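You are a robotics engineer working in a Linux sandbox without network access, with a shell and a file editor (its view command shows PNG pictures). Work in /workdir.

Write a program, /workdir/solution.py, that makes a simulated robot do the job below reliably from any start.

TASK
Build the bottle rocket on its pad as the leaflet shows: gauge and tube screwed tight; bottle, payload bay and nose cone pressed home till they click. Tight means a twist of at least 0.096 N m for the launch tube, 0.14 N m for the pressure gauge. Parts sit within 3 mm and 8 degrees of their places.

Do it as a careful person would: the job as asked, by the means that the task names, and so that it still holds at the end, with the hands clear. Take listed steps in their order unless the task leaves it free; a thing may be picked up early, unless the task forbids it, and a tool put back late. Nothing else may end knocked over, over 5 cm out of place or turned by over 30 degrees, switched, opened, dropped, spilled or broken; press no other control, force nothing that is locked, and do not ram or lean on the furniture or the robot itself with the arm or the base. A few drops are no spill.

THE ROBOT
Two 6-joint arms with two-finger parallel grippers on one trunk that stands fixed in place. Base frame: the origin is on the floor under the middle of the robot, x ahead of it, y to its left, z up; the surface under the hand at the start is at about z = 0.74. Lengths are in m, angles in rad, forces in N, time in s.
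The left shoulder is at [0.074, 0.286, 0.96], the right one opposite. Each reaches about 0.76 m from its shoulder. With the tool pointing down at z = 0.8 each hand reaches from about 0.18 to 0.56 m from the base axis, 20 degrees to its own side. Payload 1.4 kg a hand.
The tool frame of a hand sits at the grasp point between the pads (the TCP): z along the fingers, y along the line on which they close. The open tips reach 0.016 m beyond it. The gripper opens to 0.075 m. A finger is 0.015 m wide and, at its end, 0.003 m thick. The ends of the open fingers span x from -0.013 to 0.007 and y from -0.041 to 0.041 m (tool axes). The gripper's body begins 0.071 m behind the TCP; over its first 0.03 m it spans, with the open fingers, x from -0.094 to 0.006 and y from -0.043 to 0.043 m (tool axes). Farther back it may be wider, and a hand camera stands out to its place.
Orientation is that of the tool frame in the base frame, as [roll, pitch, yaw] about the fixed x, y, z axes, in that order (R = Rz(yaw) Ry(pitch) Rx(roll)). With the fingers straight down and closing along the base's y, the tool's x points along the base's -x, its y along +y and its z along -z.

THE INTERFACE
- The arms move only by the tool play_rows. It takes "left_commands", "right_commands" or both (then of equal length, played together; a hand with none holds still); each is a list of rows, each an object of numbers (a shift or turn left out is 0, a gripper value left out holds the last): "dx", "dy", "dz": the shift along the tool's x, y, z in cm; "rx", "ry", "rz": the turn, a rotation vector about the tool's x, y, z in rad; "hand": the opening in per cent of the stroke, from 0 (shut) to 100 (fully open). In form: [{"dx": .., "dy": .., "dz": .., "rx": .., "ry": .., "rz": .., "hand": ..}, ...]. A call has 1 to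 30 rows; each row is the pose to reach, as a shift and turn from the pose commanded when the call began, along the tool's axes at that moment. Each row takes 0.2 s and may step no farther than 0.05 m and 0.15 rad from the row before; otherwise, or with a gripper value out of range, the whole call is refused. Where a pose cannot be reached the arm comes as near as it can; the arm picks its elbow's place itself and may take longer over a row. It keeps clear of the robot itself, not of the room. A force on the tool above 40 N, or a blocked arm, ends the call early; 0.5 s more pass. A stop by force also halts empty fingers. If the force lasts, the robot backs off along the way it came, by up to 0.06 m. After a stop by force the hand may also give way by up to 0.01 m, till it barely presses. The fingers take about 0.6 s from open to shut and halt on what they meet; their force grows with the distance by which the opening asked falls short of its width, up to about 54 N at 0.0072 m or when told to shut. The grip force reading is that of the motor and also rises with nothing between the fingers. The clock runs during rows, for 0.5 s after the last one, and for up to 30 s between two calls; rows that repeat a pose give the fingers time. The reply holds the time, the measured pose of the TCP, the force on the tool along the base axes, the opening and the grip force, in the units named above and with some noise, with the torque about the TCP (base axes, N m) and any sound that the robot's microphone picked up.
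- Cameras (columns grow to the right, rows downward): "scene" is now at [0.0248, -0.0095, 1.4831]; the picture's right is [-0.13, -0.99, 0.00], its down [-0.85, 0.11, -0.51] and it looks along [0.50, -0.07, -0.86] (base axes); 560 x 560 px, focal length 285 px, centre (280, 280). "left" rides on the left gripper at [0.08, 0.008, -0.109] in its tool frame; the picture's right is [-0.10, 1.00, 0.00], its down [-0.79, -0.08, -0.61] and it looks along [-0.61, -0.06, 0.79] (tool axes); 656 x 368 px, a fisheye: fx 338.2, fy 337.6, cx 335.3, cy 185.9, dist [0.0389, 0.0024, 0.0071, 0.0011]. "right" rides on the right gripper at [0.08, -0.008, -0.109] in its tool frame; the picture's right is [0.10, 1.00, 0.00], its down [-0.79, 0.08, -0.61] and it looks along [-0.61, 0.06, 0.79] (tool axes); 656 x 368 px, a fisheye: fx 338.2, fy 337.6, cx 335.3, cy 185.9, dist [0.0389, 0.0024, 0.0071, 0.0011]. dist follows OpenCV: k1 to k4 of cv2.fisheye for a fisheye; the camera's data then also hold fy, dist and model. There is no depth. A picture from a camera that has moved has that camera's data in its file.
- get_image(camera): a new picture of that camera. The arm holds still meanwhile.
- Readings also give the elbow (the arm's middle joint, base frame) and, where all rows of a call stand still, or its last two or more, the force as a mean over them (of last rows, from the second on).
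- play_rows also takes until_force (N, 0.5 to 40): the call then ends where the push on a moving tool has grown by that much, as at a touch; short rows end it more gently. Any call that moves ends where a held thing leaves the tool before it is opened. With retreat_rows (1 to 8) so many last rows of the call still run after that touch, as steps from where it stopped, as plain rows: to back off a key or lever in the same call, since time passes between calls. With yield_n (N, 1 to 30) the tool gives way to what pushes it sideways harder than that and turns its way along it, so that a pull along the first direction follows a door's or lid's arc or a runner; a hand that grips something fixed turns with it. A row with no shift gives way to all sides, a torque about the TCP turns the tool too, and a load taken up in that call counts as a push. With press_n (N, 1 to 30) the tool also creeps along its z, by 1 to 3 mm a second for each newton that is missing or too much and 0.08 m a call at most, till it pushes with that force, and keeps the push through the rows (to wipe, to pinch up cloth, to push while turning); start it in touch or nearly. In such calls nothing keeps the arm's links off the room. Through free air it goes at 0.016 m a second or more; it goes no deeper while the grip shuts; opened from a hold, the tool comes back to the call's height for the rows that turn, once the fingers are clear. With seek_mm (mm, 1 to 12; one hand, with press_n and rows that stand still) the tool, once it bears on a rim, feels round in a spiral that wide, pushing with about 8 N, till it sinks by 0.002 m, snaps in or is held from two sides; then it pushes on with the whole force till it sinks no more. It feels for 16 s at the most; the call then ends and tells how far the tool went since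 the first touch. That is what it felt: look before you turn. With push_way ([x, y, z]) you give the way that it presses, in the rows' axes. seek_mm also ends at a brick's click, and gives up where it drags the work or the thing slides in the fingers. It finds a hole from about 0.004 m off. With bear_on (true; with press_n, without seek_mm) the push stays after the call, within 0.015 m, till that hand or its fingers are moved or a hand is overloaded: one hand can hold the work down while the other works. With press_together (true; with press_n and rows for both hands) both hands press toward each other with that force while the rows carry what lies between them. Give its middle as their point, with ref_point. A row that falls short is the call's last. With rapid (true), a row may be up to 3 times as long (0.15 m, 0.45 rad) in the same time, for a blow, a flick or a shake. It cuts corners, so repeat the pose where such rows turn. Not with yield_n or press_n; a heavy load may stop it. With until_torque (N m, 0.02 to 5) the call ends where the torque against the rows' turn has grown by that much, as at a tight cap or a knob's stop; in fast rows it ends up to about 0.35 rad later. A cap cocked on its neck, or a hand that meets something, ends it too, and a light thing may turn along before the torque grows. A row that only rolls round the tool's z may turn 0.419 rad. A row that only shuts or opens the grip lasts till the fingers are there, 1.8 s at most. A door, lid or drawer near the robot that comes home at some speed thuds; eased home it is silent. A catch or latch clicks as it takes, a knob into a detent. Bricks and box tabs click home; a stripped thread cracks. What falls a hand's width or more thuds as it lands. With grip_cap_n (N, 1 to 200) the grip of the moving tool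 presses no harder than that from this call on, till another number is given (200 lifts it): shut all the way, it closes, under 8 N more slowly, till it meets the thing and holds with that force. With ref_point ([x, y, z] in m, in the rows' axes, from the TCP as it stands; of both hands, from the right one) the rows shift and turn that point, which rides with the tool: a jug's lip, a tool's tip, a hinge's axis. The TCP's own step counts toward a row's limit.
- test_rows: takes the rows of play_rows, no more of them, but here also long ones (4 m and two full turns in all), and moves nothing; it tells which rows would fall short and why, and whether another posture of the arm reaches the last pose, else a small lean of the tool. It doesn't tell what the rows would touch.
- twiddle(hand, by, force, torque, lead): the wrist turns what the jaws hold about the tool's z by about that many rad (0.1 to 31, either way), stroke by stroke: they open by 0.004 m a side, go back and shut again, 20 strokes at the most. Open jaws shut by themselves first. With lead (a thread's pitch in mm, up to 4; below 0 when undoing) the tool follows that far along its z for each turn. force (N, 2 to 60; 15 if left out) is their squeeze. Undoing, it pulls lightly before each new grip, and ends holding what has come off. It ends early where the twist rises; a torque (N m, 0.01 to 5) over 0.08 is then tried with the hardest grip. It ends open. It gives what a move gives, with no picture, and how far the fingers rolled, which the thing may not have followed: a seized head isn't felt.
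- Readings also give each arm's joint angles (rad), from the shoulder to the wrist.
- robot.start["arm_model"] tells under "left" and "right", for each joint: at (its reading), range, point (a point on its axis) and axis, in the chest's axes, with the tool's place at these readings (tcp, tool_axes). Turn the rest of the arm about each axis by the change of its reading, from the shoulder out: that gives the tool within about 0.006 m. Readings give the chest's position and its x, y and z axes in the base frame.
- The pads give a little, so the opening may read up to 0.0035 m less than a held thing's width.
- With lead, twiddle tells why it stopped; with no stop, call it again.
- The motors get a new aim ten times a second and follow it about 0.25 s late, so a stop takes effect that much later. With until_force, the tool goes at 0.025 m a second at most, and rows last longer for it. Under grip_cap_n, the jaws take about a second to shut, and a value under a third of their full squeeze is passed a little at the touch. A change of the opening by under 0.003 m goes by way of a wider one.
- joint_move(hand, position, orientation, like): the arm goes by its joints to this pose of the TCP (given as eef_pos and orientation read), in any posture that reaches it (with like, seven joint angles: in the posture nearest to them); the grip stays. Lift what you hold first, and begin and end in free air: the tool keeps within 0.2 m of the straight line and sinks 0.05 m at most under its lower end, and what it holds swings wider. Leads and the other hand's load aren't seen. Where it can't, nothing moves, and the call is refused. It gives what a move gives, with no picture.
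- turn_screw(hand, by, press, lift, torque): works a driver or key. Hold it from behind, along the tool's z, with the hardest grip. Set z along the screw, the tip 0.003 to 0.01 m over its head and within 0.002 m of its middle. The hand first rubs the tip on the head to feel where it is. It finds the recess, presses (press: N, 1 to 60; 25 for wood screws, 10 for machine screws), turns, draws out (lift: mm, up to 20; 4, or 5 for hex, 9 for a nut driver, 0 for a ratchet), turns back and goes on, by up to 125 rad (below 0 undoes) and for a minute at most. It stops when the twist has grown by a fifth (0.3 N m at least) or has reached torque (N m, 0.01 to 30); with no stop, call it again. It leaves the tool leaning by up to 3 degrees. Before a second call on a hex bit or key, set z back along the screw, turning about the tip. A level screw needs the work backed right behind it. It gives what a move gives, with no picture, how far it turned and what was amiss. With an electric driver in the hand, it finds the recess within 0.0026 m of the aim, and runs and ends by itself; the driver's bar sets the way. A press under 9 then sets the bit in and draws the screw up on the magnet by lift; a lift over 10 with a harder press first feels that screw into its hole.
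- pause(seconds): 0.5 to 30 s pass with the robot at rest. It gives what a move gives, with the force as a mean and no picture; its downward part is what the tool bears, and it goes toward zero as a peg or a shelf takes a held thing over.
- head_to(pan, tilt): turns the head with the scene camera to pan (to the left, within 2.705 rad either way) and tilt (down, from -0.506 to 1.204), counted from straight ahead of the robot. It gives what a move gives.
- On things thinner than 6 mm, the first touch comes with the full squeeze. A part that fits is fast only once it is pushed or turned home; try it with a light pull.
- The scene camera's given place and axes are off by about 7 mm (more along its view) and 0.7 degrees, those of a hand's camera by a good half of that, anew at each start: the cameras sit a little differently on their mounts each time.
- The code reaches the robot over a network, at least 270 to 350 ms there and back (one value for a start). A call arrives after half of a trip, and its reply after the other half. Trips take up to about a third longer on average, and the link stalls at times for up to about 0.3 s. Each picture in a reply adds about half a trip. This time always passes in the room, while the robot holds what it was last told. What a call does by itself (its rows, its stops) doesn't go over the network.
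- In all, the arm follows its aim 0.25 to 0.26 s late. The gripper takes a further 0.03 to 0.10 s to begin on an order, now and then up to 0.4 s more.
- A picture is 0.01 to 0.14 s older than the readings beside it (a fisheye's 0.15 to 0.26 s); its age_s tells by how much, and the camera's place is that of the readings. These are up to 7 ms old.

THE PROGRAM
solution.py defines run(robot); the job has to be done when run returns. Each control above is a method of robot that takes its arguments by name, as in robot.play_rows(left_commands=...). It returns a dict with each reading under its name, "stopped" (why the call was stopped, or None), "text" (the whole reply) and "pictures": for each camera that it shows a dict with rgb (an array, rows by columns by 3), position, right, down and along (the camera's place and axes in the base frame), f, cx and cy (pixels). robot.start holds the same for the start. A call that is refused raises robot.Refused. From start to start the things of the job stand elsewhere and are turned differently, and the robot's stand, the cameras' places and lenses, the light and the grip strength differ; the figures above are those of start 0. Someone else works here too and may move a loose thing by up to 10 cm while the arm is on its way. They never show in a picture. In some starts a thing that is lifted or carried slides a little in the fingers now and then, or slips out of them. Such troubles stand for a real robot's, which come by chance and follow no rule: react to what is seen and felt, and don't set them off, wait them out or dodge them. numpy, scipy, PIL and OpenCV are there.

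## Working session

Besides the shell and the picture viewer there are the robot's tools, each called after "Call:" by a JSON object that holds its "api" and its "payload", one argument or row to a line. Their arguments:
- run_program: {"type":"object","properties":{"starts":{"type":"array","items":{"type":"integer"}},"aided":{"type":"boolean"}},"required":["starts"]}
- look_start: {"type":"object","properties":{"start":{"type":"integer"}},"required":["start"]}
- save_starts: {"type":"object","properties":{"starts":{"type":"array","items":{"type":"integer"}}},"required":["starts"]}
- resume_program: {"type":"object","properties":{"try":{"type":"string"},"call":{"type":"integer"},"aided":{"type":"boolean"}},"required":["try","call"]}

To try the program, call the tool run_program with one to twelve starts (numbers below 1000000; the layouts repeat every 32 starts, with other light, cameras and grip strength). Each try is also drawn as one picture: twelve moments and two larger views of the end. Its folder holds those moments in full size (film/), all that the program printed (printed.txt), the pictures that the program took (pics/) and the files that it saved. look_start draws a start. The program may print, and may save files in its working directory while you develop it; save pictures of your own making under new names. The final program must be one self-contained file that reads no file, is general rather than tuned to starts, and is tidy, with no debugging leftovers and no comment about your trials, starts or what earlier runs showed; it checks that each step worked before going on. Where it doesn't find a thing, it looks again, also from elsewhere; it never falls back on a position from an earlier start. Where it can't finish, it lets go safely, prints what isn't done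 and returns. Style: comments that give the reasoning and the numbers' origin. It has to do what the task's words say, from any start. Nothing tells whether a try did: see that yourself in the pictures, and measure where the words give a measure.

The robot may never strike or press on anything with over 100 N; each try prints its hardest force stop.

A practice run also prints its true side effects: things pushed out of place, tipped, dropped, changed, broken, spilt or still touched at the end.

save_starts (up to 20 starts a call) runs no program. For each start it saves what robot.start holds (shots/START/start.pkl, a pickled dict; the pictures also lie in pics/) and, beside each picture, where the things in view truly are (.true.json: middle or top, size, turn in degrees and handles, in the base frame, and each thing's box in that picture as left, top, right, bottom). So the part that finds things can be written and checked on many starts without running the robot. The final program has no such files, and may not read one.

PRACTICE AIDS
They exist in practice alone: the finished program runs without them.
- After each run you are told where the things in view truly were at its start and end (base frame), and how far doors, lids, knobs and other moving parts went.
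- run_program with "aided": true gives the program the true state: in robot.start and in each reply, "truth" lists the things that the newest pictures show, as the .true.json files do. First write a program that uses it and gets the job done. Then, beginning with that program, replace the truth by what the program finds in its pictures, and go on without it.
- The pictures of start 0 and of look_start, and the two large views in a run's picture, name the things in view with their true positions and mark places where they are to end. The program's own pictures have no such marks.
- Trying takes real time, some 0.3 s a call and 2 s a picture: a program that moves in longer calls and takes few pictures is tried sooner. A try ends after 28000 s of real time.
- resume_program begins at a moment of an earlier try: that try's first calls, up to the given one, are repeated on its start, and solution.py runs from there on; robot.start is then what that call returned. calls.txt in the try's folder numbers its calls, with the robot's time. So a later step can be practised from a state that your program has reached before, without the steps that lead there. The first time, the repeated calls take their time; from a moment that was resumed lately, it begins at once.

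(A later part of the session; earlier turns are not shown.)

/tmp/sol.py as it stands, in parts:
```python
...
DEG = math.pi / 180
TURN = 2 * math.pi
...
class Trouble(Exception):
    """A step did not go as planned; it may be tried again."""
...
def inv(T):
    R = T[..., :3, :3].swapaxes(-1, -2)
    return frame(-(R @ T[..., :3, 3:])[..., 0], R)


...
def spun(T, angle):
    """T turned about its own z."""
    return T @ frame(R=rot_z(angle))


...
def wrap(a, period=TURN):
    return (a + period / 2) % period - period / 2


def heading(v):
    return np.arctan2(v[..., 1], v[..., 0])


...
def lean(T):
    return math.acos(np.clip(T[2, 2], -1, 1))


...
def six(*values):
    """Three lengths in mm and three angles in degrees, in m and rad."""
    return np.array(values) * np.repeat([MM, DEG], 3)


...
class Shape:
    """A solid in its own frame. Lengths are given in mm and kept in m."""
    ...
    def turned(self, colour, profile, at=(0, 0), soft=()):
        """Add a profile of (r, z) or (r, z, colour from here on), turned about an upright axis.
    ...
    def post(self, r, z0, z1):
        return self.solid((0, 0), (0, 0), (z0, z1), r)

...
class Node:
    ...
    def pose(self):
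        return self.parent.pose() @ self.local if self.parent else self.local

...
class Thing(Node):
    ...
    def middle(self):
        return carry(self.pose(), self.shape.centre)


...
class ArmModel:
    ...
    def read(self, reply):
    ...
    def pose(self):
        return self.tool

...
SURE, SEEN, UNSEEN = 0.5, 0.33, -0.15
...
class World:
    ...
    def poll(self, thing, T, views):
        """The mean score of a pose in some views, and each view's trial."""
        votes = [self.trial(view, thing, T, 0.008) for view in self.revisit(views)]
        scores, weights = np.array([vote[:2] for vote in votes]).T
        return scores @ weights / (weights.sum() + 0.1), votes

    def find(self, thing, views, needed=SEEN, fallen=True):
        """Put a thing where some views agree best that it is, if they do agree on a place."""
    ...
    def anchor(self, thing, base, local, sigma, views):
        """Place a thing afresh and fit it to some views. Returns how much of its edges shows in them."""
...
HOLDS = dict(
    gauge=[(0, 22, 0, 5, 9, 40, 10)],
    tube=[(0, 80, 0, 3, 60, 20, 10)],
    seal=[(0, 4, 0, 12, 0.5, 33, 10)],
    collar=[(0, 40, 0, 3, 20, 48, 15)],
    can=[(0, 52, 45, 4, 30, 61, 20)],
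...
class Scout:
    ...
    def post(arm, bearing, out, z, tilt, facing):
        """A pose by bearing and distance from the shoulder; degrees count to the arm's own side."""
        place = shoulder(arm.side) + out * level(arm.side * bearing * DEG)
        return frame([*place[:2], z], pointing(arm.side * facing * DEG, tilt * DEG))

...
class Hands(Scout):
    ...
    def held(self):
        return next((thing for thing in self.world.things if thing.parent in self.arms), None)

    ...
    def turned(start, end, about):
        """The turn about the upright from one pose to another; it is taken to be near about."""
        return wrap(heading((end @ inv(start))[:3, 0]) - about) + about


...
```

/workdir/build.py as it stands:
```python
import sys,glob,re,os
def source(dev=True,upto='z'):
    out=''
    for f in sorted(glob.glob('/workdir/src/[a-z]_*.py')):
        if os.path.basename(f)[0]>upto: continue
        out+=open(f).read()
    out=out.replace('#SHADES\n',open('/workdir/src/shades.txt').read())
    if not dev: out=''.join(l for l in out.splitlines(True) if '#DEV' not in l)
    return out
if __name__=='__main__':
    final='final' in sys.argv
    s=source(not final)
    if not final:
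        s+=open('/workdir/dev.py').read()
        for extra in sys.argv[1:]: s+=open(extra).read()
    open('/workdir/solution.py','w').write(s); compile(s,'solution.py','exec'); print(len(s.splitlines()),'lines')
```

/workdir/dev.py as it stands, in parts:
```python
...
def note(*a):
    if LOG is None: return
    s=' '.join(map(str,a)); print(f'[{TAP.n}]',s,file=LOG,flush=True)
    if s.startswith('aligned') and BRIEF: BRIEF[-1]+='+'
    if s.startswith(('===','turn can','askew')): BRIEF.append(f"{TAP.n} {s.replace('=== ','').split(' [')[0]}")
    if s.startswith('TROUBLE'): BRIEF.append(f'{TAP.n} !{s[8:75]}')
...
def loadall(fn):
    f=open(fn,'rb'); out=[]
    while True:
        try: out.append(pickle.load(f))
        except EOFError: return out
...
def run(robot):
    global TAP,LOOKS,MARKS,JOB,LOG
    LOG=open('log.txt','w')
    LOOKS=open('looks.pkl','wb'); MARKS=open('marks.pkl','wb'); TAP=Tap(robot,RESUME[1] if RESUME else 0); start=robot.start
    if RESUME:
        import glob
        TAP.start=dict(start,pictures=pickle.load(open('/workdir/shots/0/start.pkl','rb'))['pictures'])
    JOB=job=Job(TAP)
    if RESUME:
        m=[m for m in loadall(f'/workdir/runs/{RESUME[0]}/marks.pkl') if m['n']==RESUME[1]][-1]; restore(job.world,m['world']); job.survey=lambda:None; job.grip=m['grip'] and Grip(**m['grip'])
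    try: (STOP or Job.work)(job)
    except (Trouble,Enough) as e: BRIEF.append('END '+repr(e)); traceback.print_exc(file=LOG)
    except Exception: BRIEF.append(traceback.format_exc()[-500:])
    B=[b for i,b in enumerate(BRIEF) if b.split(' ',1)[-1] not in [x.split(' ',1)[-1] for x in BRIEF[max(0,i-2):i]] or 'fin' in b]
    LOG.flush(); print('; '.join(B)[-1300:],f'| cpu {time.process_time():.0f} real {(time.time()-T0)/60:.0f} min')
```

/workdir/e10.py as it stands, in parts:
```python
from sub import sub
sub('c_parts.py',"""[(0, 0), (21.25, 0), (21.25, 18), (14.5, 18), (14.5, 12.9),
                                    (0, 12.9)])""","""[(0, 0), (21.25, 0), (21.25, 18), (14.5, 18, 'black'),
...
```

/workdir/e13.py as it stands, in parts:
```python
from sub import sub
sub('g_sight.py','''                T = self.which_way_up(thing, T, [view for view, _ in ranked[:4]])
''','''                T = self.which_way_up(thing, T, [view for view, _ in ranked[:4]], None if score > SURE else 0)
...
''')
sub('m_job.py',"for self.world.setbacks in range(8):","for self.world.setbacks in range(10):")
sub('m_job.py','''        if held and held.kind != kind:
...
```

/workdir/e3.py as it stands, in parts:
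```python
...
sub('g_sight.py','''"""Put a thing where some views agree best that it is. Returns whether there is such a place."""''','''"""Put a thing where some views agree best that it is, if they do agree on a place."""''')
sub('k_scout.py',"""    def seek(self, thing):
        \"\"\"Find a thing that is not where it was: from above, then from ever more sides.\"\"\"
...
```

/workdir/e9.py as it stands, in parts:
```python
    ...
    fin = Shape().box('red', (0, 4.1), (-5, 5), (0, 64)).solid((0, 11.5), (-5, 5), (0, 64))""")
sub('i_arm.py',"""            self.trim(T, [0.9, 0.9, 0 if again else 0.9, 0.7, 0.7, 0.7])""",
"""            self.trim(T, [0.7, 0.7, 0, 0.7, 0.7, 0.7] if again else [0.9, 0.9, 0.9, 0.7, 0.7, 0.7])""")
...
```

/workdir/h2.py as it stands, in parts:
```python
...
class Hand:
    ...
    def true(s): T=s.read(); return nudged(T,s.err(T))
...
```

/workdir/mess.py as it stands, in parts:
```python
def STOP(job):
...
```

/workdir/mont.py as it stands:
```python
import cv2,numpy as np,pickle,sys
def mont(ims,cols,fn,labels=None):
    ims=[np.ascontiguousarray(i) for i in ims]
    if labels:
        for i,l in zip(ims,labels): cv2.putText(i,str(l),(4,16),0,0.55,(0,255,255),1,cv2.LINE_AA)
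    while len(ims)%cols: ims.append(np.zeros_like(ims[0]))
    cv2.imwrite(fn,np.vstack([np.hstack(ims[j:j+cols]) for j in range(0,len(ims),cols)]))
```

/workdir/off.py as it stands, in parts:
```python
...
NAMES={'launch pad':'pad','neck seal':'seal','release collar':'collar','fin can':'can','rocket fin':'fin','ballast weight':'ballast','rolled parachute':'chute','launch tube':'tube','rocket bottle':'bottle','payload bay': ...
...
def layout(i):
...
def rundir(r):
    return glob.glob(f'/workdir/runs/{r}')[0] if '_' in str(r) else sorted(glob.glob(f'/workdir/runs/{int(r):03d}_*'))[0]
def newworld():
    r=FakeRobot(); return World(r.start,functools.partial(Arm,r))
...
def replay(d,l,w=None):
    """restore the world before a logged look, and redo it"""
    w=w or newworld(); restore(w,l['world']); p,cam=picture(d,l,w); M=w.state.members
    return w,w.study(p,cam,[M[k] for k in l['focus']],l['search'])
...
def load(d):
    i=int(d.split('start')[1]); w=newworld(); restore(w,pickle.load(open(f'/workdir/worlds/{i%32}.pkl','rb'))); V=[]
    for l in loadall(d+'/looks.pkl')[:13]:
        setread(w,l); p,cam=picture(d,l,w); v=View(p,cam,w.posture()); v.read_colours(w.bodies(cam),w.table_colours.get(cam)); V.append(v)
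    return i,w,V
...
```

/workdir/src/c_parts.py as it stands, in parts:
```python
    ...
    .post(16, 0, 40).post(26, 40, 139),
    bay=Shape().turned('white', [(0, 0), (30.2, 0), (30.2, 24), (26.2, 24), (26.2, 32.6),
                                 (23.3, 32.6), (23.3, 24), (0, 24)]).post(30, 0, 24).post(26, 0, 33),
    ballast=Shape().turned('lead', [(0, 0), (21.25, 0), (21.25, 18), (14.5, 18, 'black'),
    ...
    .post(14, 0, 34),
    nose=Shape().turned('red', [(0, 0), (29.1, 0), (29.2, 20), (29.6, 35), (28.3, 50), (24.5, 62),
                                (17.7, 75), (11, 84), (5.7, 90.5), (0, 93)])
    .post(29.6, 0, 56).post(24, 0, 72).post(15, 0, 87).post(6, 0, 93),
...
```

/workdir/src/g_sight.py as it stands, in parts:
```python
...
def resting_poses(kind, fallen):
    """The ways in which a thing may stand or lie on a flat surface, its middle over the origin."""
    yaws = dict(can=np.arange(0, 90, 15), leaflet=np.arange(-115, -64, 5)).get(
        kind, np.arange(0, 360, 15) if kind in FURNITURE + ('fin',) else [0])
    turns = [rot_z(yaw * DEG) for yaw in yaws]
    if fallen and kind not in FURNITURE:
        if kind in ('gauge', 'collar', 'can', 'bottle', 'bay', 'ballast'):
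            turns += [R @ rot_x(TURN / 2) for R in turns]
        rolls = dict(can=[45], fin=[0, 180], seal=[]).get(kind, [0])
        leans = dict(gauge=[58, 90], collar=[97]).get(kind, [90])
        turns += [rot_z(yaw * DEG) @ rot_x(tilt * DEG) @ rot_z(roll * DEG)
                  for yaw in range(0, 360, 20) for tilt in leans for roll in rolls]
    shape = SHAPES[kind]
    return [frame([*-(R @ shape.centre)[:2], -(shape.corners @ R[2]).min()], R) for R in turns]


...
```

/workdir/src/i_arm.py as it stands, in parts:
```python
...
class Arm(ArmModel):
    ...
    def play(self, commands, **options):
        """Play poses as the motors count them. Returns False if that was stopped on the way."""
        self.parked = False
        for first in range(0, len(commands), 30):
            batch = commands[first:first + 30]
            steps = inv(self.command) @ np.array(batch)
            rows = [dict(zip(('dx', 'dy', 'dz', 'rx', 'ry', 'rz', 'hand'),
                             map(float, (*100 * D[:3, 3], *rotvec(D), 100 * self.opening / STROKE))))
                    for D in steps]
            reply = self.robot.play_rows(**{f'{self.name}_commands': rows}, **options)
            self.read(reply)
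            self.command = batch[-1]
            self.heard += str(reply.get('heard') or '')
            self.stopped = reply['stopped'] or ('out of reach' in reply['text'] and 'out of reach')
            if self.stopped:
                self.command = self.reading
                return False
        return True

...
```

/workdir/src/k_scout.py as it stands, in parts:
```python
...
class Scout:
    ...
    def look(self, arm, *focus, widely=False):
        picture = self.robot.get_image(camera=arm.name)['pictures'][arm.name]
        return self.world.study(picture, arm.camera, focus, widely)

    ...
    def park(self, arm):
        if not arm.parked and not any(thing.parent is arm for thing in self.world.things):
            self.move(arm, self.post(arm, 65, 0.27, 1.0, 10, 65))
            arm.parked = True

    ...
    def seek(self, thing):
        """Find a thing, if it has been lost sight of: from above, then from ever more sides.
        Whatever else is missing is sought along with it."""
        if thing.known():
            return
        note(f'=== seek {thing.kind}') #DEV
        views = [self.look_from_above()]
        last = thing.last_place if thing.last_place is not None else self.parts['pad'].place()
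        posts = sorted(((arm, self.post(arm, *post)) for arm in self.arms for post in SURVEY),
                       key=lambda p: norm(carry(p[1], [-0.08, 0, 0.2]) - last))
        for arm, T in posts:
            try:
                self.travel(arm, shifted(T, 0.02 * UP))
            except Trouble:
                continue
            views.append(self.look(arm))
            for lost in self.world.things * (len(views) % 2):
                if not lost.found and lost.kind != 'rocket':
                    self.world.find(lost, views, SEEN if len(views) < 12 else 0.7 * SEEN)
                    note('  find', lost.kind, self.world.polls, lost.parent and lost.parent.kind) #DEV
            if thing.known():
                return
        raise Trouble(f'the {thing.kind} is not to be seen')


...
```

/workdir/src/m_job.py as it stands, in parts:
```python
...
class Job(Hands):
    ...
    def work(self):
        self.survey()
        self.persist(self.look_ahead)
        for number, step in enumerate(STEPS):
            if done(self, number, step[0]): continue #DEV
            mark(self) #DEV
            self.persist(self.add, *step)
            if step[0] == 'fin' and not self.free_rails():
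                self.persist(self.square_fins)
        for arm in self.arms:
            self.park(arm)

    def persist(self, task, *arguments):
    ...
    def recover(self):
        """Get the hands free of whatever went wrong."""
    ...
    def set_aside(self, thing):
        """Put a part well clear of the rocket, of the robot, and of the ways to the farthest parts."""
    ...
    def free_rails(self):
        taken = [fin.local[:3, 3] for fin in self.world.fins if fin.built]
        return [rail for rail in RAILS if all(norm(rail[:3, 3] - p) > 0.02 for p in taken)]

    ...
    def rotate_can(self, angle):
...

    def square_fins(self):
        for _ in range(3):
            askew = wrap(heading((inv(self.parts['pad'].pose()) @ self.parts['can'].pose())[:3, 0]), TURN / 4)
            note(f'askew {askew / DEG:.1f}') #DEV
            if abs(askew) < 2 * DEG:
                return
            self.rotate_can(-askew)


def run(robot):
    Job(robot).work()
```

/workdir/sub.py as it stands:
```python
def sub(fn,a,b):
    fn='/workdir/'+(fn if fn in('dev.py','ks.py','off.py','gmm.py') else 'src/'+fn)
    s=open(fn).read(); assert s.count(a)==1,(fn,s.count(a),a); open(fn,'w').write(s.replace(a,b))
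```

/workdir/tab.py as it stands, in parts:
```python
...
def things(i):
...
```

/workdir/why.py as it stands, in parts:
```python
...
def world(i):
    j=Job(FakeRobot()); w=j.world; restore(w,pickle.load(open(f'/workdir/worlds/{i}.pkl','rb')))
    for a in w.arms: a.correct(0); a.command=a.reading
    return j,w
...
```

```bash
cd /workdir && export OMP_NUM_THREADS=1 OPENBLAS_NUM_THREADS=1 && cat off.py && cat raw.py ov.py rp.py
```

```text
# offline helpers: exec'd on top of the program's source
import sys,pickle,json,time,os,glob
sys.path.insert(0,'/workdir')
import build as _b
open('/tmp/sol.py','w').write(_b.source(upto=os.environ.get('UPTO','z')))
exec(compile(open('/tmp/sol.py').read(),'/tmp/sol.py','exec'))
from mont import mont
np.set_printoptions(precision=2,suppress=True,linewidth=200)
NAMES={'launch pad':'pad','neck seal':'seal','release collar':'collar','fin can':'can','rocket fin':'fin','ballast weight':'ballast','rolled parachute':'chute','launch tube':'tube','rocket bottle':'bottle','payload bay':'bay','nose cone':'nose','pressure gauge':'gauge','fin holder':'rack','bottle holder':'stand'}
def truepose(t):
    n=NAMES[t['name']]; R=rot_z(t['yaw']*DEG); p=np.array([*t['centre'][:2],t['foot_top_z'][0]])
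    if n=='pad': p=p-R@[0.010,0,0]
    if n=='fin': p=p-R@[0.0275,0,0]
    return n,frame(p,R)
def layout(i):
    import tab; T=tab.things(i%32); out={}
    for k,t in T.items():
        if k!='fins': n,P=truepose(t); out[n]=P
    if 'rack' not in out:
        P=[truepose(t)[1] for t in T['fins']]
        out['rack']=frame([*(np.mean([p[:3,3] for p in P],0)+P[0][:3,0]*.0255)[:2],TABLE],P[0][:3,:3])
    P=out['tube']; out['stand']=frame([*(P[:3,3]-P[:3,0]*.05)[:2],TABLE],P[:3,:3]@rot_z(TURN/2))
    return out
def overlay(w,view,zoom=1,crop=None,gamma=.8):
    im=(255*(np.clip(view.rgb[:,:,::-1],0,255)/255.)**gamma).astype(np.uint8)
    o=np.zeros(2)
    if crop: o=np.array(crop[:2]); im=im[crop[1]:crop[3],crop[0]:crop[2]]
    im=cv2.resize(im,None,fx=zoom,fy=zoom,interpolation=cv2.INTER_CUBIC)
    nodes=[t for t in w.things if t.known()]+(view.camera.parent.fingers if view.camera is not w.head_camera else [])
    for n,(e,c,s) in view.outlines(nodes,w.bodies(view.camera)).items():
        for p,cc in zip(view.project(carry(n.pose(),e[:,:3])),c):
            cv2.circle(im,tuple((((p-o+.5)*zoom-.5)*16).astype(int).tolist()),int(6+4*zoom),(255,255,0) if cc[0]!=cc[1] else (255,0,255),-1,cv2.LINE_AA,4)
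    return im
_d=open('/workdir/dev.py').read()
exec(_d[_d.index('def snapshot'):_d.index('class Tap')]); exec(_d[_d.index('def loadall'):_d.index('CPU=[0]')])
from PIL import Image
class FakeRobot:
    def __init__(s,i=0): s.start=pickle.load(open(f'/workdir/shots/{i}/start.pkl','rb'))
def rundir(r):
    return glob.glob(f'/workdir/runs/{r}')[0] if '_' in str(r) else sorted(glob.glob(f'/workdir/runs/{int(r):03d}_*'))[0]
def newworld():
    r=FakeRobot(); return World(r.start,functools.partial(Arm,r))
def picture(d,l,w):
    cam=w.state.members[l['camera']]; name='scene' if cam is w.head_camera else cam.parent.name
    return dict(l['pic'],rgb=np.array(Image.open(picfiles(d).get(l['n'],f"{d}/pics/000_{name}.png")).convert('RGB'))),cam
@functools.lru_cache(None)
def picfiles(d):
    calls=[int(x.split()[0]) for x in open(d+'/calls.txt') if 'get_image' in x]
    fs=sorted((f for f in glob.glob(d+'/pics/*.png') if not os.path.basename(f).startswith('000')),key=lambda f:int(os.path.basename(f).split('_')[0]))
    return dict(zip(calls[::-1],fs[::-1]))
def replay(d,l,w=None):
    """restore the world before a logged look, and redo it"""
    w=w or newworld(); restore(w,l['world']); p,cam=picture(d,l,w); M=w.state.members
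    return w,w.study(p,cam,[M[k] for k in l['focus']],l['search'])
def setread(w,l):
    M=w.state.members
    for a in w.arms:
        e=l['world']['members'][M.index(a)]; T=e['reading']
        a.read({f'{a.name}_eef_pos':T[:3,3],f'{a.name}_orientation':Rotation.from_matrix(T[:3,:3]).as_euler('xyz'),f'{a.name}_finger_gap':e['gap'],f'{a.name}_wrist_force':e['force'],f'{a.name}_moment':e['moment']})
    w.head.local=l['world']['members'][M.index(w.head)]['local']
def note(*a): pass
def rerun(d,each=None):
    """redo the survey of a run with the present code"""
    L=loadall(d+'/looks.pkl'); r=FakeRobot(); r.head_to=lambda **k:None; j=Job(r); w=j.world; M=w.state.members; it=iter(L); j.views=[]
    for a in w.arms: a.camera.local=L[0]['world']['members'][M.index(a.camera)]['local']
    def look(arm=None,*focus,widely=False):
        l=next(it); setread(w,l); p,cam=picture(d,l,w); v=w.study(p,cam,focus,widely); j.views.append(v)
        if each: each(w,v,l)
        return v
    j.look=j.look_from_above=look; j.travel=j.park=lambda *a,**k:None; j.survey()
    return j
def errors(w,i):
    L=layout(i); out={}
    for k,T in L.items():
        t=w.parts[k]
        out[k]=(t.place()-T[:3,3])*1e3 if t.known() else None
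    return out
def load(d):
    i=int(d.split('start')[1]); w=newworld(); restore(w,pickle.load(open(f'/workdir/worlds/{i%32}.pkl','rb'))); V=[]
    for l in loadall(d+'/looks.pkl')[:13]:
        setread(w,l); p,cam=picture(d,l,w); v=View(p,cam,w.posture()); v.read_colours(w.bodies(cam),w.table_colours.get(cam)); V.append(v)
    return i,w,V
def atlook(r,n):
    """a Job whose world is as it was just after the look at call n"""
    d=rundir(r); l=[l for l in loadall(d+'/looks.pkl') if l['n']==n][0]; j=Job(FakeRobot()); w,v=replay(d,l,j.world); j.view=v
    if l.get('grip'): j.grip=Grip(**l['grip'])
    return j
def show(r,ns,out='v/a.png',cols=2,after=True,zoom=1,crop=None):
    d=rundir(r); L=loadall(d+'/looks.pkl'); ims=[]
    for l in L:
        if l['n'] in ns:
            w,v=replay(d,l); im=overlay(w,v,zoom,crop); im=cv2.resize(im,(656,368)) if im.shape[0]==560 and not crop else im
            cv2.putText(im,str(l['n']),(5,20),0,.6,(0,255,0),2); ims.append(im)
    ims+=[ims[0]*0]*(-len(ims)%cols)
    cv2.imwrite(out,np.vstack([np.hstack(ims[k:k+cols]) for k in range(0,len(ims),cols)]))
# raw crops centred on a thing: raw.py kind half zoom cols RUN:n,n ...
exec(open('/workdir/off.py').read())
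kind,half,zoom,cols=sys.argv[1],int(sys.argv[2]),float(sys.argv[3]),int(sys.argv[4]); ims=[]
for a in sys.argv[5:]:
    r,ns=a.split(':'); d=rundir(r); L={l['n']:l for l in loadall(d+'/looks.pkl')}
    for n in map(int,ns.split(',')):
        w=newworld(); restore(w,L[n]['world']); p,cam=picture(d,L[n],w); v=View(p,cam,w.posture())
        t=w.parts[kind] if kind in w.parts else w.state.members[L[n]['focus'][0]]
        u=v.project(t.middle()); im=cv2.getRectSubPix(p['rgb'][:,:,::-1].copy(),(2*half,2*half),tuple(map(float,u)))
        im=cv2.resize((255*(im/255.)**.7).astype(np.uint8),None,fx=zoom,fy=zoom,interpolation=cv2.INTER_CUBIC); cv2.putText(im,f'{r[-2:]}:{n}',(4,16),0,.55,(0,255,0),2); ims.append(im)
ims+=[ims[0]*0]*(-len(ims)%cols)
cv2.imwrite('v/a.png',np.vstack([np.hstack(ims[k:k+cols]) for k in range(0,len(ims),cols)]))
# overlay crops centred on a thing: ov.py kind half zoom cols RUN:n,n ...
exec(open('/workdir/off.py').read())
kind,half,zoom,cols=sys.argv[1],int(sys.argv[2]),float(sys.argv[3]),int(sys.argv[4]); ims=[]
for a in sys.argv[5:]:
    r,ns=a.split(':'); d=rundir(r); L={l['n']:l for l in loadall(d+'/looks.pkl')}
    for n in map(int,ns.split(',')):
        w,v=replay(d,L[n]); t=w.parts[kind] if kind in w.parts else w.state.members[L[n]['focus'][0]]
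        u=v.project(t.middle()); im=cv2.getRectSubPix(overlay(w,v,zoom,gamma=.7),(int(2*half*zoom),)*2,tuple(map(float,u*zoom)))
        cv2.putText(im,f'{r[-2:]}:{n}',(4,16),0,.55,(0,255,0),2); ims.append(im)
ims+=[ims[0]*0]*(-len(ims)%cols)
cv2.imwrite('v/a.png',np.vstack([np.hstack(ims[k:k+cols]) for k in range(0,len(ims),cols)]))
# replay looks with the present code: rp.py [touched] RUN:n,n ...
exec(open('/workdir/off.py').read())
def note(*a): print('   ',*a)
for a in sys.argv[1:]:
    if a=='touched': continue
    r,ns=a.split(':'); d=rundir(r); L={l['n']:l for l in loadall(d+'/looks.pkl')}
    for n in map(int,ns.split(',')):
        l=L[n]; w=newworld()
        if 'touched' in sys.argv:
            for k in l['focus']: l['world']['members'][k]['touched']=True
        t0=time.process_time(); w.merits=None; w,v=replay(d,l,w); s=f'{r}:{n} {time.process_time()-t0:.1f}s'
        for k in l['focus']:
            t=w.state.members[k]; c=[x for x in l['truth'] or [] if NAMES.get(x['name'])==t.kind]
            if c:
                x=min(c,key=lambda x:norm(t.middle()-x['centre'])); s+=f" | {t.kind} sc {w.scores.get(t,np.nan):.2f} sup {v.support(t,w.bodies(v.camera)).mean() if t.known() else 0:.2f} e{((t.middle()-x['centre'])*1e3).round()} tilt {lean(t.pose())/DEG:.0f}/{x['tilt']} yaw {heading(t.pose()[:3,0])/DEG:.0f}/{x['yaw']}"
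        print(s,w.merits or '')
```

```bash
cd /workdir && export OMP_NUM_THREADS=1 OPENBLAS_NUM_THREADS=1 && python3 ov.py bay 70 3 3 031_start4:265 031_start8:279 && cp v/a.png v/b.png && python3 ov.py nose 80 2.6 3 031_start4:272 031_start8:292 031_start3:327 && python3 -c "
import cv2,numpy as np
a=cv2.imread('v/b.png');b=cv2.imread('v/a.png');w=min(a.shape[1],b.shape[1]);cv2.imwrite('v/a.png',np.vstack([a[:,:w],b[:,:w]]))"
```

```text
(no output)
```

View /workdir/v/a.png

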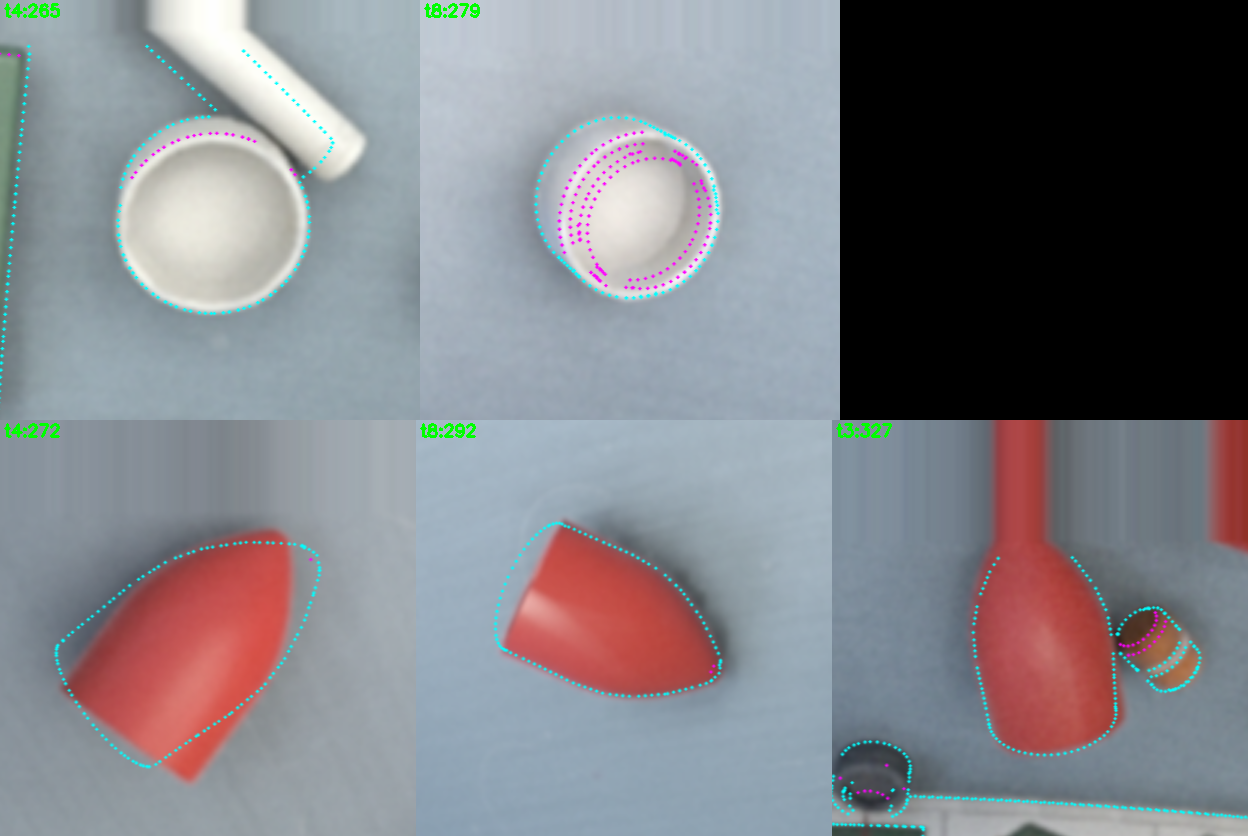

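```bash
cd /workdir && export OMP_NUM_THREADS=1 OPENBLAS_NUM_THREADS=1 && python3 - <<'E'
from sub import sub
sub('c_parts.py',"""    bay=Shape().turned('white', [(0, 0), (30.2, 0), (30.2, 24), (26.2, 24), (26.2, 32.6),
                                 (23.3, 32.6), (23.3, 24), (0, 24)]).post(30, 0, 24).post(26, 0, 33),""",
"""    bay=Shape().turned('white', [(0, 22), (26.9, 22), (26.9, 0), (30.2, 0), (30.2, 24), (26.2, 24),
                                 (26.2, 32.6), (23.3, 32.6), (23.3, 24), (0, 24)], soft=[1])
    .post(30, 0, 24).post(26, 0, 33),""")
sub('c_parts.py',"""    nose=Shape().turned('red', [(0, 0), (29.1, 0), (29.2, 20), (29.6, 35), (28.3, 50), (24.5, 62),
                                (17.7, 75), (11, 84), (5.7, 90.5), (0, 93)])""",
"""    nose=Shape().turned('red', [(0, 50), (26.7, 30), (26.7, 0), (29.1, 0), (29.2, 20), (29.6, 35),
                                (28.3, 50), (24.5, 62), (17.7, 75), (11, 84), (5.7, 90.5), (0, 93)],
                        soft=[1])""")
sub('g_sight.py',"dict(gauge=[58, 90], collar=[97])","dict(gauge=[58, 90], collar=[97], nose=[90, 113])")
E
python3 - <<'E'
exec(open('/workdir/off.py').read())
for r,n,kind in [('031_start4',265,'bay'),('031_start8',279,'bay'),('031_start4',272,'nose'),('031_start8',292,'nose'),('031_start3',327,'nose'),('031_start4',274,'gauge'),('031_start8',279,'tube')]:
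    d=rundir(r); l=[l for l in loadall(d+'/looks.pkl') if l['n']==n][0]; w=newworld()
    l['focus']=[w.state.members.index(w.parts[kind])]; l['world']['members'][l['focus'][0]]['touched']=True
    w.merits=None; w,v=replay(d,l,w); t=w.parts[kind]; x=[x for x in l['truth'] if NAMES.get(x['name'])==kind][0]
    print(r,n,kind,'sc %.2f'%w.scores.get(t,np.nan),((t.middle()-x['centre'])*1e3).round(),round(lean(t.pose())/DEG),x['tilt'],w.merits)
E
```

```text
031_start4 265 bay sc 1.15 [-7.  2.  0.] 180 180 [(180, -85, 0.82, 81), (0, 0, 0.85, 58), (90, -25, 0.74, 31), (90, 155, 0.71, 22), (180, -85, 0.81, 80), (90, 45, 0.67, 37)]
031_start8 279 bay sc 0.98 [-2.  3.  0.] 180 180 [(0, 0, 0.75, 70), (90, 110, 0.74, 32), (90, -75, 0.74, 32), (0, 0, 0.76, 70), (90, 35, 0.69, 30), (180, -85, 0.73, 79)]
031_start4 272 nose sc 0.91 [-3. -1.  1.] 114 113 [(93, -169, 0.7, 23), (113, -155, 0.9, 93), (90, -150, 0.83, 37), (113, 45, 0.67, 19), (0, 0, 0.61, 4), (90, 5, 0.67, 6), (113, 15, 0.68, 13), (90, 45, 0.65, 12)]
031_start8 292 nose sc 0.88 [-3. -1.  1.] 113 113 [(93, 54, 0.81, 34), (113, 45, 0.86, 69), (90, 55, 0.81, 36), (113, -110, 0.69, 13), (90, -105, 0.64, 17), (90, -150, 0.66, 5), (113, 15, 0.67, 73), (0, 0, 0.43, 5)]Traceback (most recent call last):
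  File "<stdin>", line 5, in <module>
IndexError: list index out of range
```

```bash
cd /workdir && export OMP_NUM_THREADS=1 OPENBLAS_NUM_THREADS=1 && ls runs | tr '\n' ' ' && cat fl.py && timeout 500 python3 fl.py 2>&1 | tail -40; grep -h "no longer\|leaves\|left the" runs/02[0-9]*/log.txt runs/030*/log.txt | head -40
```

```text
002_start1 004_start0 005_start0 006_start0 007_start0 007_start4 008_start4 009_start4 010_start4 011_start4 012_start4 013_start4 014_start4 015_start4 016_start4 017_start4 018_start4 019_start4 020_start4 021_start4 022_start4 022_start7 023_start0 023_start1 023_start2 024_start1 024_start11 024_start14 024_start17 024_start22 024_start23 024_start24 024_start28 024_start5 024_start9 025_start4 026_start4 027_start4 027_start9 028_start0 028_start2 028_start4 028_start7 029_start2 029_start3 029_start6 029_start7 029_start8 030_start12 030_start2 030_start3 030_start4 030_start8 031_start3 031_start4 031_start6 031_start8 exec(open('/workdir/off.py').read())
for d in sorted(glob.glob('runs/0[12]*')+glob.glob('runs/03*')):
    if not os.path.exists(d+'/looks.pkl'): continue
    seen={}
    try: L=loadall(d+'/looks.pkl')
    except Exception as e: continue
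    for l in L:
        for t in l.get('truth') or []:
            k=NAMES.get(t['name'])
            if k and t.get('tilt',0)>40 and t['foot_top_z'][0]<.77: seen.setdefault((k,round(t['tilt']/15)*15),[]).append(l['n'])
    if seen: print(d[5:],'; '.join(f'{k} {t}: {v[0]}-{v[-1]} ({len(v)})' for (k,t),v in seen.items()))
026_start4 tube 90: 406-410 (3)
028_start0 gauge 180: 51-56 (3)
028_start4 seal 135: 284-284 (1); seal 180: 287-414 (48)
028_start7 tube 75: 304-317 (8)
029_start3 seal 180: 260-283 (9); bottle 75: 1225-1259 (14)
030_start12 fin 90: 829-1009 (47)
030_start8 seal 180: 251-268 (6)
031_start3 gauge 60: 50-54 (3); tube 90: 94-162 (18); collar 180: 117-162 (12)
031_start4 gauge 90: 45-280 (75); tube 90: 67-280 (69); collar 90: 88-280 (63); can 90: 109-280 (57); bottle 90: 131-278 (9); bay 180: 181-280 (34); chute 90: 228-280 (22); nose 120: 249-280 (16)
031_start6 gauge 180: 48-286 (70); tube 90: 68-286 (64); collar 90: 89-286 (58); bottle 90: 136-286 (46); bay 165: 163-286 (40); chute 90: 209-286 (28); fin 90: 255-286 (16)
031_start8 gauge 60: 44-294 (80); tube 90: 66-294 (74); bottle 90: 128-226 (15); bay 180: 174-294 (40); ballast 90: 196-292 (12); nose 120: 243-294 (22); fin 90: 263-294 (16)
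[274]   >> stopped in row 4 (left hand): the held thing left the tool; the commanded pose is now the measured one
[274] TROUBLE the left arm was stopped: stopped in row 4 (left hand): the held thing left the tool; the commanded pose is now the measured one
[311]   >> stopped in row 4 (left hand): the held thing left the tool; the commanded pose is now the measured one
[311] TROUBLE the left arm was stopped: stopped in row 4 (left hand): the held thing left the tool; the commanded pose is now the measured one
[439]   >> stopped in row 3 (left hand): the held thing left the tool; the commanded pose is now the measured one
[439] TROUBLE the left arm was stopped: stopped in row 3 (left hand): the held thing left the tool; the commanded pose is now the measured one
[443]   >> stopped in row 3 (left hand): the held thing left the tool; the commanded pose is now the measured one
[443] TROUBLE the left arm was stopped: stopped in row 3 (left hand): the held thing left the tool; the commanded pose is now the measured one
[494]   >> stopped in row 1 (left hand): the held thing left the tool; the commanded pose is now the measured one
[494] TROUBLE the left arm was stopped: stopped in row 1 (left hand): the held thing left the tool; the commanded pose is now the measured one
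[310]   >> stopped in row 4 (right hand): the held thing left the tool; the commanded pose is now the measured one
[310] TROUBLE the right arm was stopped: stopped in row 4 (right hand): the held thing left the tool; the commanded pose is now the measured one
[296]   >> stopped in row 4 (right hand): the held thing left the tool; the commanded pose is now the measured one
[296] TROUBLE the right arm was stopped: stopped in row 4 (right hand): the held thing left the tool; the commanded pose is now the measured one
[1201] TROUBLE the bay is no longer between the fingers
[259] TROUBLE the seal is no longer between the fingers
[338]   >> stopped in row 3 (right hand): the held thing left the tool; the commanded pose is now the measured one
[338] TROUBLE the right arm was stopped: stopped in row 3 (right hand): the held thing left the tool; the commanded pose is now the measured one
[253] TROUBLE the seal is no longer between the fingers
```

```bash
cd /workdir && export OMP_NUM_THREADS=1 OPENBLAS_NUM_THREADS=1 && python3 - <<'E'
exec(open('/workdir/off.py').read())
for i in range(32):
    try: L=layout(i)
    except Exception as e: print(i,e); continue
    xs=sorted((round(T[0,3],2),k) for k,T in L.items() if k not in('stand','rack','pad'))
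    print(i,'pad',L['pad'][:2,3].round(2),round(heading(L['pad'][:3,0])/DEG),'rack',L['rack'][:2,3].round(2),'near',xs[0],'far',xs[-3:], 'y',round(max(abs(T[1,3]) for T in L.values()),2))
E
```

```text
0 pad [ 0.43 -0.07] -82 rack [ 0.44 -0.3 ] near (np.float64(0.28), 'collar') far [(np.float64(0.64), 'gauge'), (np.float64(0.64), 'nose'), (np.float64(0.66), 'bottle')] y 0.42
1 pad [0.35 0.01] -7 rack [ 0.32 -0.16] near (np.float64(0.18), 'chute') far [(np.float64(0.46), 'bay'), (np.float64(0.5), 'tube'), (np.float64(0.6), 'bottle')] y 0.42
2 pad [0.4  0.12] -86 rack [ 0.34 -0.1 ] near (np.float64(0.26), 'can') far [(np.float64(0.55), 'gauge'), (np.float64(0.58), 'collar'), (np.float64(0.58), 'nose')] y 0.47
3 pad [ 0.49 -0.02] 159 rack [ 0.4  -0.22] near (np.float64(0.26), 'collar') far [(np.float64(0.53), 'gauge'), (np.float64(0.55), 'bay'), (np.float64(0.57), 'ballast')] y 0.37
4 pad [0.41 0.06] -93 rack [ 0.43 -0.19] near (np.float64(0.25), 'ballast') far [(np.float64(0.55), 'tube'), (np.float64(0.56), 'seal'), (np.float64(0.58), 'bay')] y 0.4
5 pad [0.48 0.07] -9 rack [ 0.44 -0.17] near (np.float64(0.36), 'ballast') far [(np.float64(0.64), 'nose'), (np.float64(0.69), 'chute'), (np.float64(0.72), 'collar')] y 0.5
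6 pad [ 0.44 -0.11] 15 rack [ 0.38 -0.33] near (np.float64(0.26), 'bottle') far [(np.float64(0.53), 'nose'), (np.float64(0.6), 'chute'), (np.float64(0.62), 'seal')] y 0.5
7 pad [0.45 0.05] -90 rack [ 0.41 -0.16] near (np.float64(0.32), 'ballast') far [(np.float64(0.58), 'chute'), (np.float64(0.6), 'tube'), (np.float64(0.69), 'seal')] y 0.48
8 pad [ 0.38 -0.06] -178 rack [ 0.4  -0.21] near (np.float64(0.26), 'chute') far [(np.float64(0.52), 'collar'), (np.float64(0.6), 'bay'), (np.float64(0.64), 'bottle')] y 0.4
9 pad [0.55 0.01] 11 rack [ 0.44 -0.24] near (np.float64(0.38), 'seal') far [(np.float64(0.57), 'chute'), (np.float64(0.58), 'nose'), (np.float64(0.66), 'tube')] y 0.4
10 pad [0.33 0.03] 177 rack [ 0.36 -0.16] near (np.float64(0.29), 'can') far [(np.float64(0.54), 'bay'), (np.float64(0.54), 'collar'), (np.float64(0.54), 'nose')] y 0.38
11 pad [0.46 0.01] -34 rack [ 0.55 -0.22] near (np.float64(0.39), 'chute') far [(np.float64(0.7), 'bay'), (np.float64(0.7), 'nose'), (np.float64(0.71), 'ballast')] y 0.41
12 pad [0.35 0.1 ] -90 rack [ 0.32 -0.1 ] near (np.float64(0.23), 'seal') far [(np.float64(0.48), 'bottle'), (np.float64(0.48), 'nose'), (np.float64(0.53), 'gauge')] y 0.48
13 pad [ 0.43 -0.09] -84 rack [ 0.44 -0.3 ] near (np.float64(0.28), 'gauge') far [(np.float64(0.59), 'collar'), (np.float64(0.62), 'ballast'), (np.float64(0.62), 'bay')] y 0.49
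14 pad [ 0.51 -0.08] -84 rack [ 0.52 -0.33] near (np.float64(0.36), 'chute') far [(np.float64(0.68), 'bay'), (np.float64(0.68), 'seal'), (np.float64(0.74), 'tube')] y 0.51
15 pad [ 0.49 -0.1 ] -92 rack [ 0.42 -0.31] near (np.float64(0.35), 'ballast') far [(np.float64(0.65), 'chute'), (np.float64(0.71), 'tube'), (np.float64(0.72), 'bottle')] y 0.41
16 pad [0.38 0.04] 38 rack [ 0.47 -0.18] near (np.float64(0.24), 'chute') far [(np.float64(0.48), 'bottle'), (np.float64(0.59), 'tube'), (np.float64(0.63), 'bay')] y 0.47
17 pad [ 0.46 -0.04] 174 rack [ 0.52 -0.24] near (np.float64(0.38), 'collar') far [(np.float64(0.67), 'bay'), (np.float64(0.72), 'seal'), (np.float64(0.73), 'bottle')] y 0.44
18 pad [0.43 0.05] 12 rack [ 0.37 -0.14] near (np.float64(0.22), 'bay') far [(np.float64(0.5), 'chute'), (np.float64(0.51), 'tube'), (np.float64(0.55), 'bottle')] y 0.43
19 pad [0.37 0.04] -91 rack [ 0.33 -0.19] near (np.float64(0.26), 'chute') far [(np.float64(0.48), 'bottle'), (np.float64(0.55), 'bay'), (np.float64(0.58), 'tube')] y 0.41
20 pad [ 0.51 -0.06] -93 rack [ 0.47 -0.26] near (np.float64(0.35), 'gauge') far [(np.float64(0.65), 'bay'), (np.float64(0.66), 'seal'), (np.float64(0.68), 'bottle')] y 0.45
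21 pad [0.41 0.01] -178 rack [ 0.31 -0.16] near (np.float64(0.28), 'ballast') far [(np.float64(0.47), 'bottle'), (np.float64(0.49), 'nose'), (np.float64(0.58), 'tube')] y 0.4
22 pad [0.49 0.06] -89 rack [ 0.27 -0.13] near (np.float64(0.2), 'seal') far [(np.float64(0.32), 'can'), (np.float64(0.39), 'tube'), (np.float64(0.41), 'nose')] y 0.4
23 pad [0.5  0.09] 157 rack [ 0.4 -0.1] near (np.float64(0.3), 'ballast') far [(np.float64(0.59), 'bay'), (np.float64(0.67), 'bottle'), (np.float64(0.77), 'gauge')] y 0.43
24 pad [0.33 0.05] -90 rack [ 0.35 -0.18] near (np.float64(0.19), 'collar') far [(np.float64(0.5), 'tube'), (np.float64(0.52), 'bay'), (np.float64(0.52), 'seal')] y 0.4
25 pad [0.44 0.06] -116 rack [ 0.32 -0.18] near (np.float64(0.26), 'collar') far [(np.float64(0.57), 'ballast'), (np.float64(0.58), 'nose'), (np.float64(0.64), 'seal')] y 0.48
26 pad [0.47 0.11] 168 rack [ 0.49 -0.1 ] near (np.float64(0.34), 'seal') far [(np.float64(0.65), 'nose'), (np.float64(0.66), 'bottle'), (np.float64(0.69), 'tube')] y 0.55
27 pad [ 0.4  -0.08] -1 rack [ 0.45 -0.25] near (np.float64(0.31), 'chute') far [(np.float64(0.63), 'nose'), (np.float64(0.65), 'bottle'), (np.float64(0.74), 'collar')] y 0.38
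28 pad [ 0.39 -0.05] -11 rack [ 0.35 -0.21] near (np.float64(0.22), 'ballast') far [(np.float64(0.46), 'nose'), (np.float64(0.57), 'seal'), (np.float64(0.58), 'tube')] y 0.41
29 pad [ 0.44 -0.09] -91 rack [ 0.5  -0.31] near (np.float64(0.29), 'gauge') far [(np.float64(0.56), 'tube'), (np.float64(0.61), 'bay'), (np.float64(0.69), 'bottle')] y 0.5
30 pad [ 0.5  -0.05] -90 rack [ 0.42 -0.28] near (np.float64(0.36), 'seal') far [(np.float64(0.64), 'bay'), (np.float64(0.64), 'tube'), (np.float64(0.66), 'bottle')] y 0.48
31 pad [0.54 0.05] 121 rack [ 0.43 -0.18] near (np.float64(0.3), 'chute') far [(np.float64(0.57), 'bay'), (np.float64(0.59), 'tube'), (np.float64(0.71), 'seal')] y 0.4
```

```bash
cd /workdir && cat ks.py tab.py; ls worlds; python3 - <<'E'
import tab
T=tab.things(17)
print(T.keys())
import json,glob
for f in sorted(glob.glob('shots/17/pics/*.true.json'))[:1]:
    d=json.load(open(f)); print(f,[ (t['name']) for t in (d if isinstance(d,list) else d.get('things',d))])
E
```

```text
# kinematic dry run of the job's logic on surveyed worlds
exec(open('/workdir/off.py').read())
LOG=[]
def note(*a): LOG.append(' '.join(map(str,a)))
def mark(j): pass
def done(*a): return False
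def one(i):
    LOG.clear(); j=Job(FakeRobot()); w=j.world; restore(w,pickle.load(open(f'/workdir/worlds/{i}.pkl','rb'))); st=dict(calls=0,rows=0,looks=0,turn={})
    for a in w.arms: a.correct(0); a.command=a.reading
    def play(a,commands,**o):
        a.parked=False; st['calls']+=1; st['rows']+=len(commands); T=commands[-1]; a.command=T
        a.read({f'{a.name}_eef_pos':T[:3,3]-SAG*UP,f'{a.name}_orientation':Rotation.from_matrix(T[:3,:3]).as_euler('xyz'),f'{a.name}_finger_gap':a.opening or st['width'],f'{a.name}_wrist_force':np.zeros(3),f'{a.name}_moment':np.zeros(3)})
        a.heard='snap'; return True
    Arm.play=play
    def shut(t,a,g,s): st['width']=g.width; Hands.shut(j,t,a,g,s)
    def look(*a,**k): st['looks']+=1
    def stroke(seat,angle):
        t=seat.thing
        if st['turn'].get(t,0)>dict(gauge=19,tube=13)[t.kind]: return 0,True
        went,_=Job.stroke(j,seat,angle); st['turn'][t]=st['turn'].get(t,0)-went; st[t.kind]=st.get(t.kind,0)+1; return went,False
    def confirm(seat,*a,**k): t,l=seat.thing,seat.local; t.local=spun(l,heading((inv(l)@t.local)[:3,0])); t.built=True
    j.click_home=lambda s:True; Arm.press=lambda *a:None; j.shut=shut; j.look=look; j.survey=lambda:None; j.stroke=stroke; j.confirm=confirm; t0=time.time(); end='ok'
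    try: j.work()
    except Exception as e:
        import traceback; end=repr(e) if isinstance(e,Trouble) else traceback.format_exc()[-330:]
    L=[l for l in LOG if l.startswith(('TROUBLE','turn can','===','leg','helper') if V else ('TROUBLE','turn can')) or l.startswith('leg') and 'goal' not in l]
    L=[l for k,l in enumerate(L) if l not in L[max(k-1,0):k] or l.startswith('turn')]
    st.pop('turn'); st.pop('width',0)
    return f'{i} {end} {st} {time.time()-t0:.0f}s | '+'; '.join(L).replace('turn can','tc')
V='-v' in sys.argv
if __name__=='__main__':
    from multiprocessing import Pool
    ids=[int(a) for a in sys.argv[1:] if a!='-v'] or sorted(int(f[:-4]) for f in os.listdir('worlds'))
    with Pool(2) as P:
        for s in P.imap(one,ids): print(s[:2200],flush=True)
import json,pickle,numpy as np
def things(i):
    out={}
    for c in ['scene','right','left']:
        d=json.load(open(f'shots/{i}/pics/000_{c}.true.json'))
        fins=[]
        for t in d['things']:
            if t['name']=='rocket fin': fins.append(t)
            else: out[t['name']]=t
        if len(fins)>len(out.get('fins',[])): out['fins']=fins
    return out
if __name__=='__main__':
  names=['launch pad','pressure gauge','launch tube','neck seal','release collar','fin can','fin holder','rocket bottle','payload bay','ballast weight','rolled parachute','nose cone']
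  print(names)
  alln=set()
  for i in range(32):
    T=things(i); alln|=set(T)
    s=f'{i:2d} '
    for n in names:
        if n in T:
            t=T[n]; s+=f"{t['centre'][0]*100:3.0f},{t['centre'][1]*100:3.0f}"+(f"/{t['yaw']:4.0f}" if n in('launch pad','fin holder','launch tube') else '')+' |'
        else: s+='   --   |'
    print(s, T['launch pad']['foot_top_z'], [f['yaw'] for f in T.get('fins',[])][:1])
  print(alln)
  for i in range(32):
    s=pickle.load(open(f'shots/{i}/start.pkl','rb'))
    print(i,s['left_eef_pos'],s['left_orientation'],s['right_eef_pos'],s['right_orientation'],s['chest position'],s['head pan, tilt'],s['pictures']['scene']['f'],s['pictures']['left']['f'],s['pictures']['right']['f'])
1.pkl
11.pkl
14.pkl
17.pkl
22.pkl
23.pkl
24.pkl
28.pkl
5.pkl
9.pkl
dict_keys(['launch pad', 'neck seal', 'release collar', 'fin can', 'ballast weight', 'rolled parachute', 'launch tube', 'rocket bottle', 'payload bay', 'nose cone', 'pressure gauge', 'fin holder', 'fins'])
shots/17/pics/000_left.true.json ['launch pad', 'neck seal', 'release collar', 'fin can', 'rocket fin', 'rocket fin', 'rocket fin', 'rocket fin', 'ballast weight', 'rolled parachute', 'launch tube', 'rocket bottle', 'payload bay', 'nose cone', 'pressure gauge', 'fin holder']
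```

```bash
cd /workdir && export OMP_NUM_THREADS=1 OPENBLAS_NUM_THREADS=1 && python3 - <<'E'
from sub import sub
sub('k_scout.py',"""            for lost in self.world.things * (len(views) % 2):
                if not lost.found and lost.kind != 'rocket':
                    self.world.find(lost, views, SEEN if len(views) < 12 else 0.7 * SEEN)
""","""            # After setbacks it may be a look-alike that is found first, so more views are waited for.
            if len(views) % 2 == 0 or len(views) < 2 * min(self.world.setbacks, 5):
                continue
            for lost in self.world.things:
                if not lost.found and lost.kind != 'rocket':
                    self.world.find(lost, views, np.interp(len(views), (3, 9, 13), (SURE, SEEN, 0.7 * SEEN)))
""")
sub('i_arm.py',"""            reply = self.robot.play_rows(**{f'{self.name}_commands': rows}, **options)
""","""            try:
                reply = self.robot.play_rows(**{f'{self.name}_commands': rows}, **options)
            except self.robot.Refused as refusal:
                raise Trouble(f'a move of the {self.name} arm was refused: {refusal}') from None
""")
sub('m_job.py',"""            if step[0] == 'fin' and not self.free_rails():
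                self.persist(self.square_fins)
        for arm in self.arms:
            self.park(arm)
""","""            if step[0] in ('fin', 'bottle', 'nose') and not self.free_rails():
                self.persist(self.square_fins, (2 if step[0] == 'fin' else 4) * DEG)
""")
sub('m_job.py',"""    def square_fins(self):
        for _ in range(3):
            askew = wrap(heading((inv(self.parts['pad'].pose()) @ self.parts['can'].pose())[:3, 0]), TURN / 4)
            note(f'askew {askew / DEG:.1f}') #DEV
            if abs(askew) < 2 * DEG:
                return
            self.rotate_can(-askew)


def run(robot):
    Job(robot).work()
""","""    def square_fins(self, within):
        \"\"\"See that the fins stand square to the pad, as the leaflet shows them. The can is loose, and
        whatever rubs on it turns it.\"\"\"
        can = self.parts['can']
        for _ in range(3):
            views = [self.look(arm, self.parts['pad']) for arm in self.arms if not arm.parked]
            turns = [spun(can.local, angle * DEG) for angle in range(-40, 50, 5)]
            local = max(turns, key=lambda T: self.world.poll(can, can.parent.pose() @ T, views)[0])
            self.world.anchor(can, can.parent, local, six(0.4, 0.4, 0.6, 0.4, 0.4, 4), views)
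            askew = wrap(heading((inv(self.parts['pad'].pose()) @ can.pose())[:3, 0]), TURN / 4)
            note(f'askew {askew / DEG:.1f}') #DEV
            if abs(askew) < within:
                return
            self.rotate_can(-askew)

    def wind_up(self):
        \"\"\"Put down what is still held, and get the hands clear.\"\"\"
        for _ in range(3):
            with contextlib.suppress(Trouble):
                self.recover()
                if self.held():
                    self.set_aside(self.held())
        for arm in self.arms:
            with contextlib.suppress(Trouble):
                self.park(arm)

    def missing(self):
        return [thing.kind for thing in self.world.things
                if thing.kind in HOLDS and not thing.built]


def run(robot):
    job = Job(robot)
    try:
        job.work()
    except Trouble as trouble:
        print(f'Given up, because {trouble}. Not fitted: {", ".join(job.missing()) or "nothing"}.')
    job.wind_up()
""")
sub('dev.py',"""    try: (STOP or Job.work)(job)
""","""    try: (STOP or Job.work)(job); job.wind_up()
""")
E
grep -n "def sub" -A12 sub.py; cat build.py
```

```text
1:def sub(fn,a,b):
2-    fn='/workdir/'+(fn if fn in('dev.py','ks.py','off.py','gmm.py') else 'src/'+fn)
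3-    s=open(fn).read(); assert s.count(a)==1,(fn,s.count(a),a); open(fn,'w').write(s.replace(a,b))
import sys,glob,re,os
def source(dev=True,upto='z'):
    out=''
    for f in sorted(glob.glob('/workdir/src/[a-z]_*.py')):
        if os.path.basename(f)[0]>upto: continue
        out+=open(f).read()
    out=out.replace('#SHADES\n',open('/workdir/src/shades.txt').read())
    if not dev: out=''.join(l for l in out.splitlines(True) if '#DEV' not in l)
    return out
if __name__=='__main__':
    final='final' in sys.argv
    s=source(not final)
    if not final:
        s+=open('/workdir/dev.py').read()
        for extra in sys.argv[1:]: s+=open(extra).read()
    open('/workdir/solution.py','w').write(s); compile(s,'solution.py','exec'); print(len(s.splitlines()),'lines')
```

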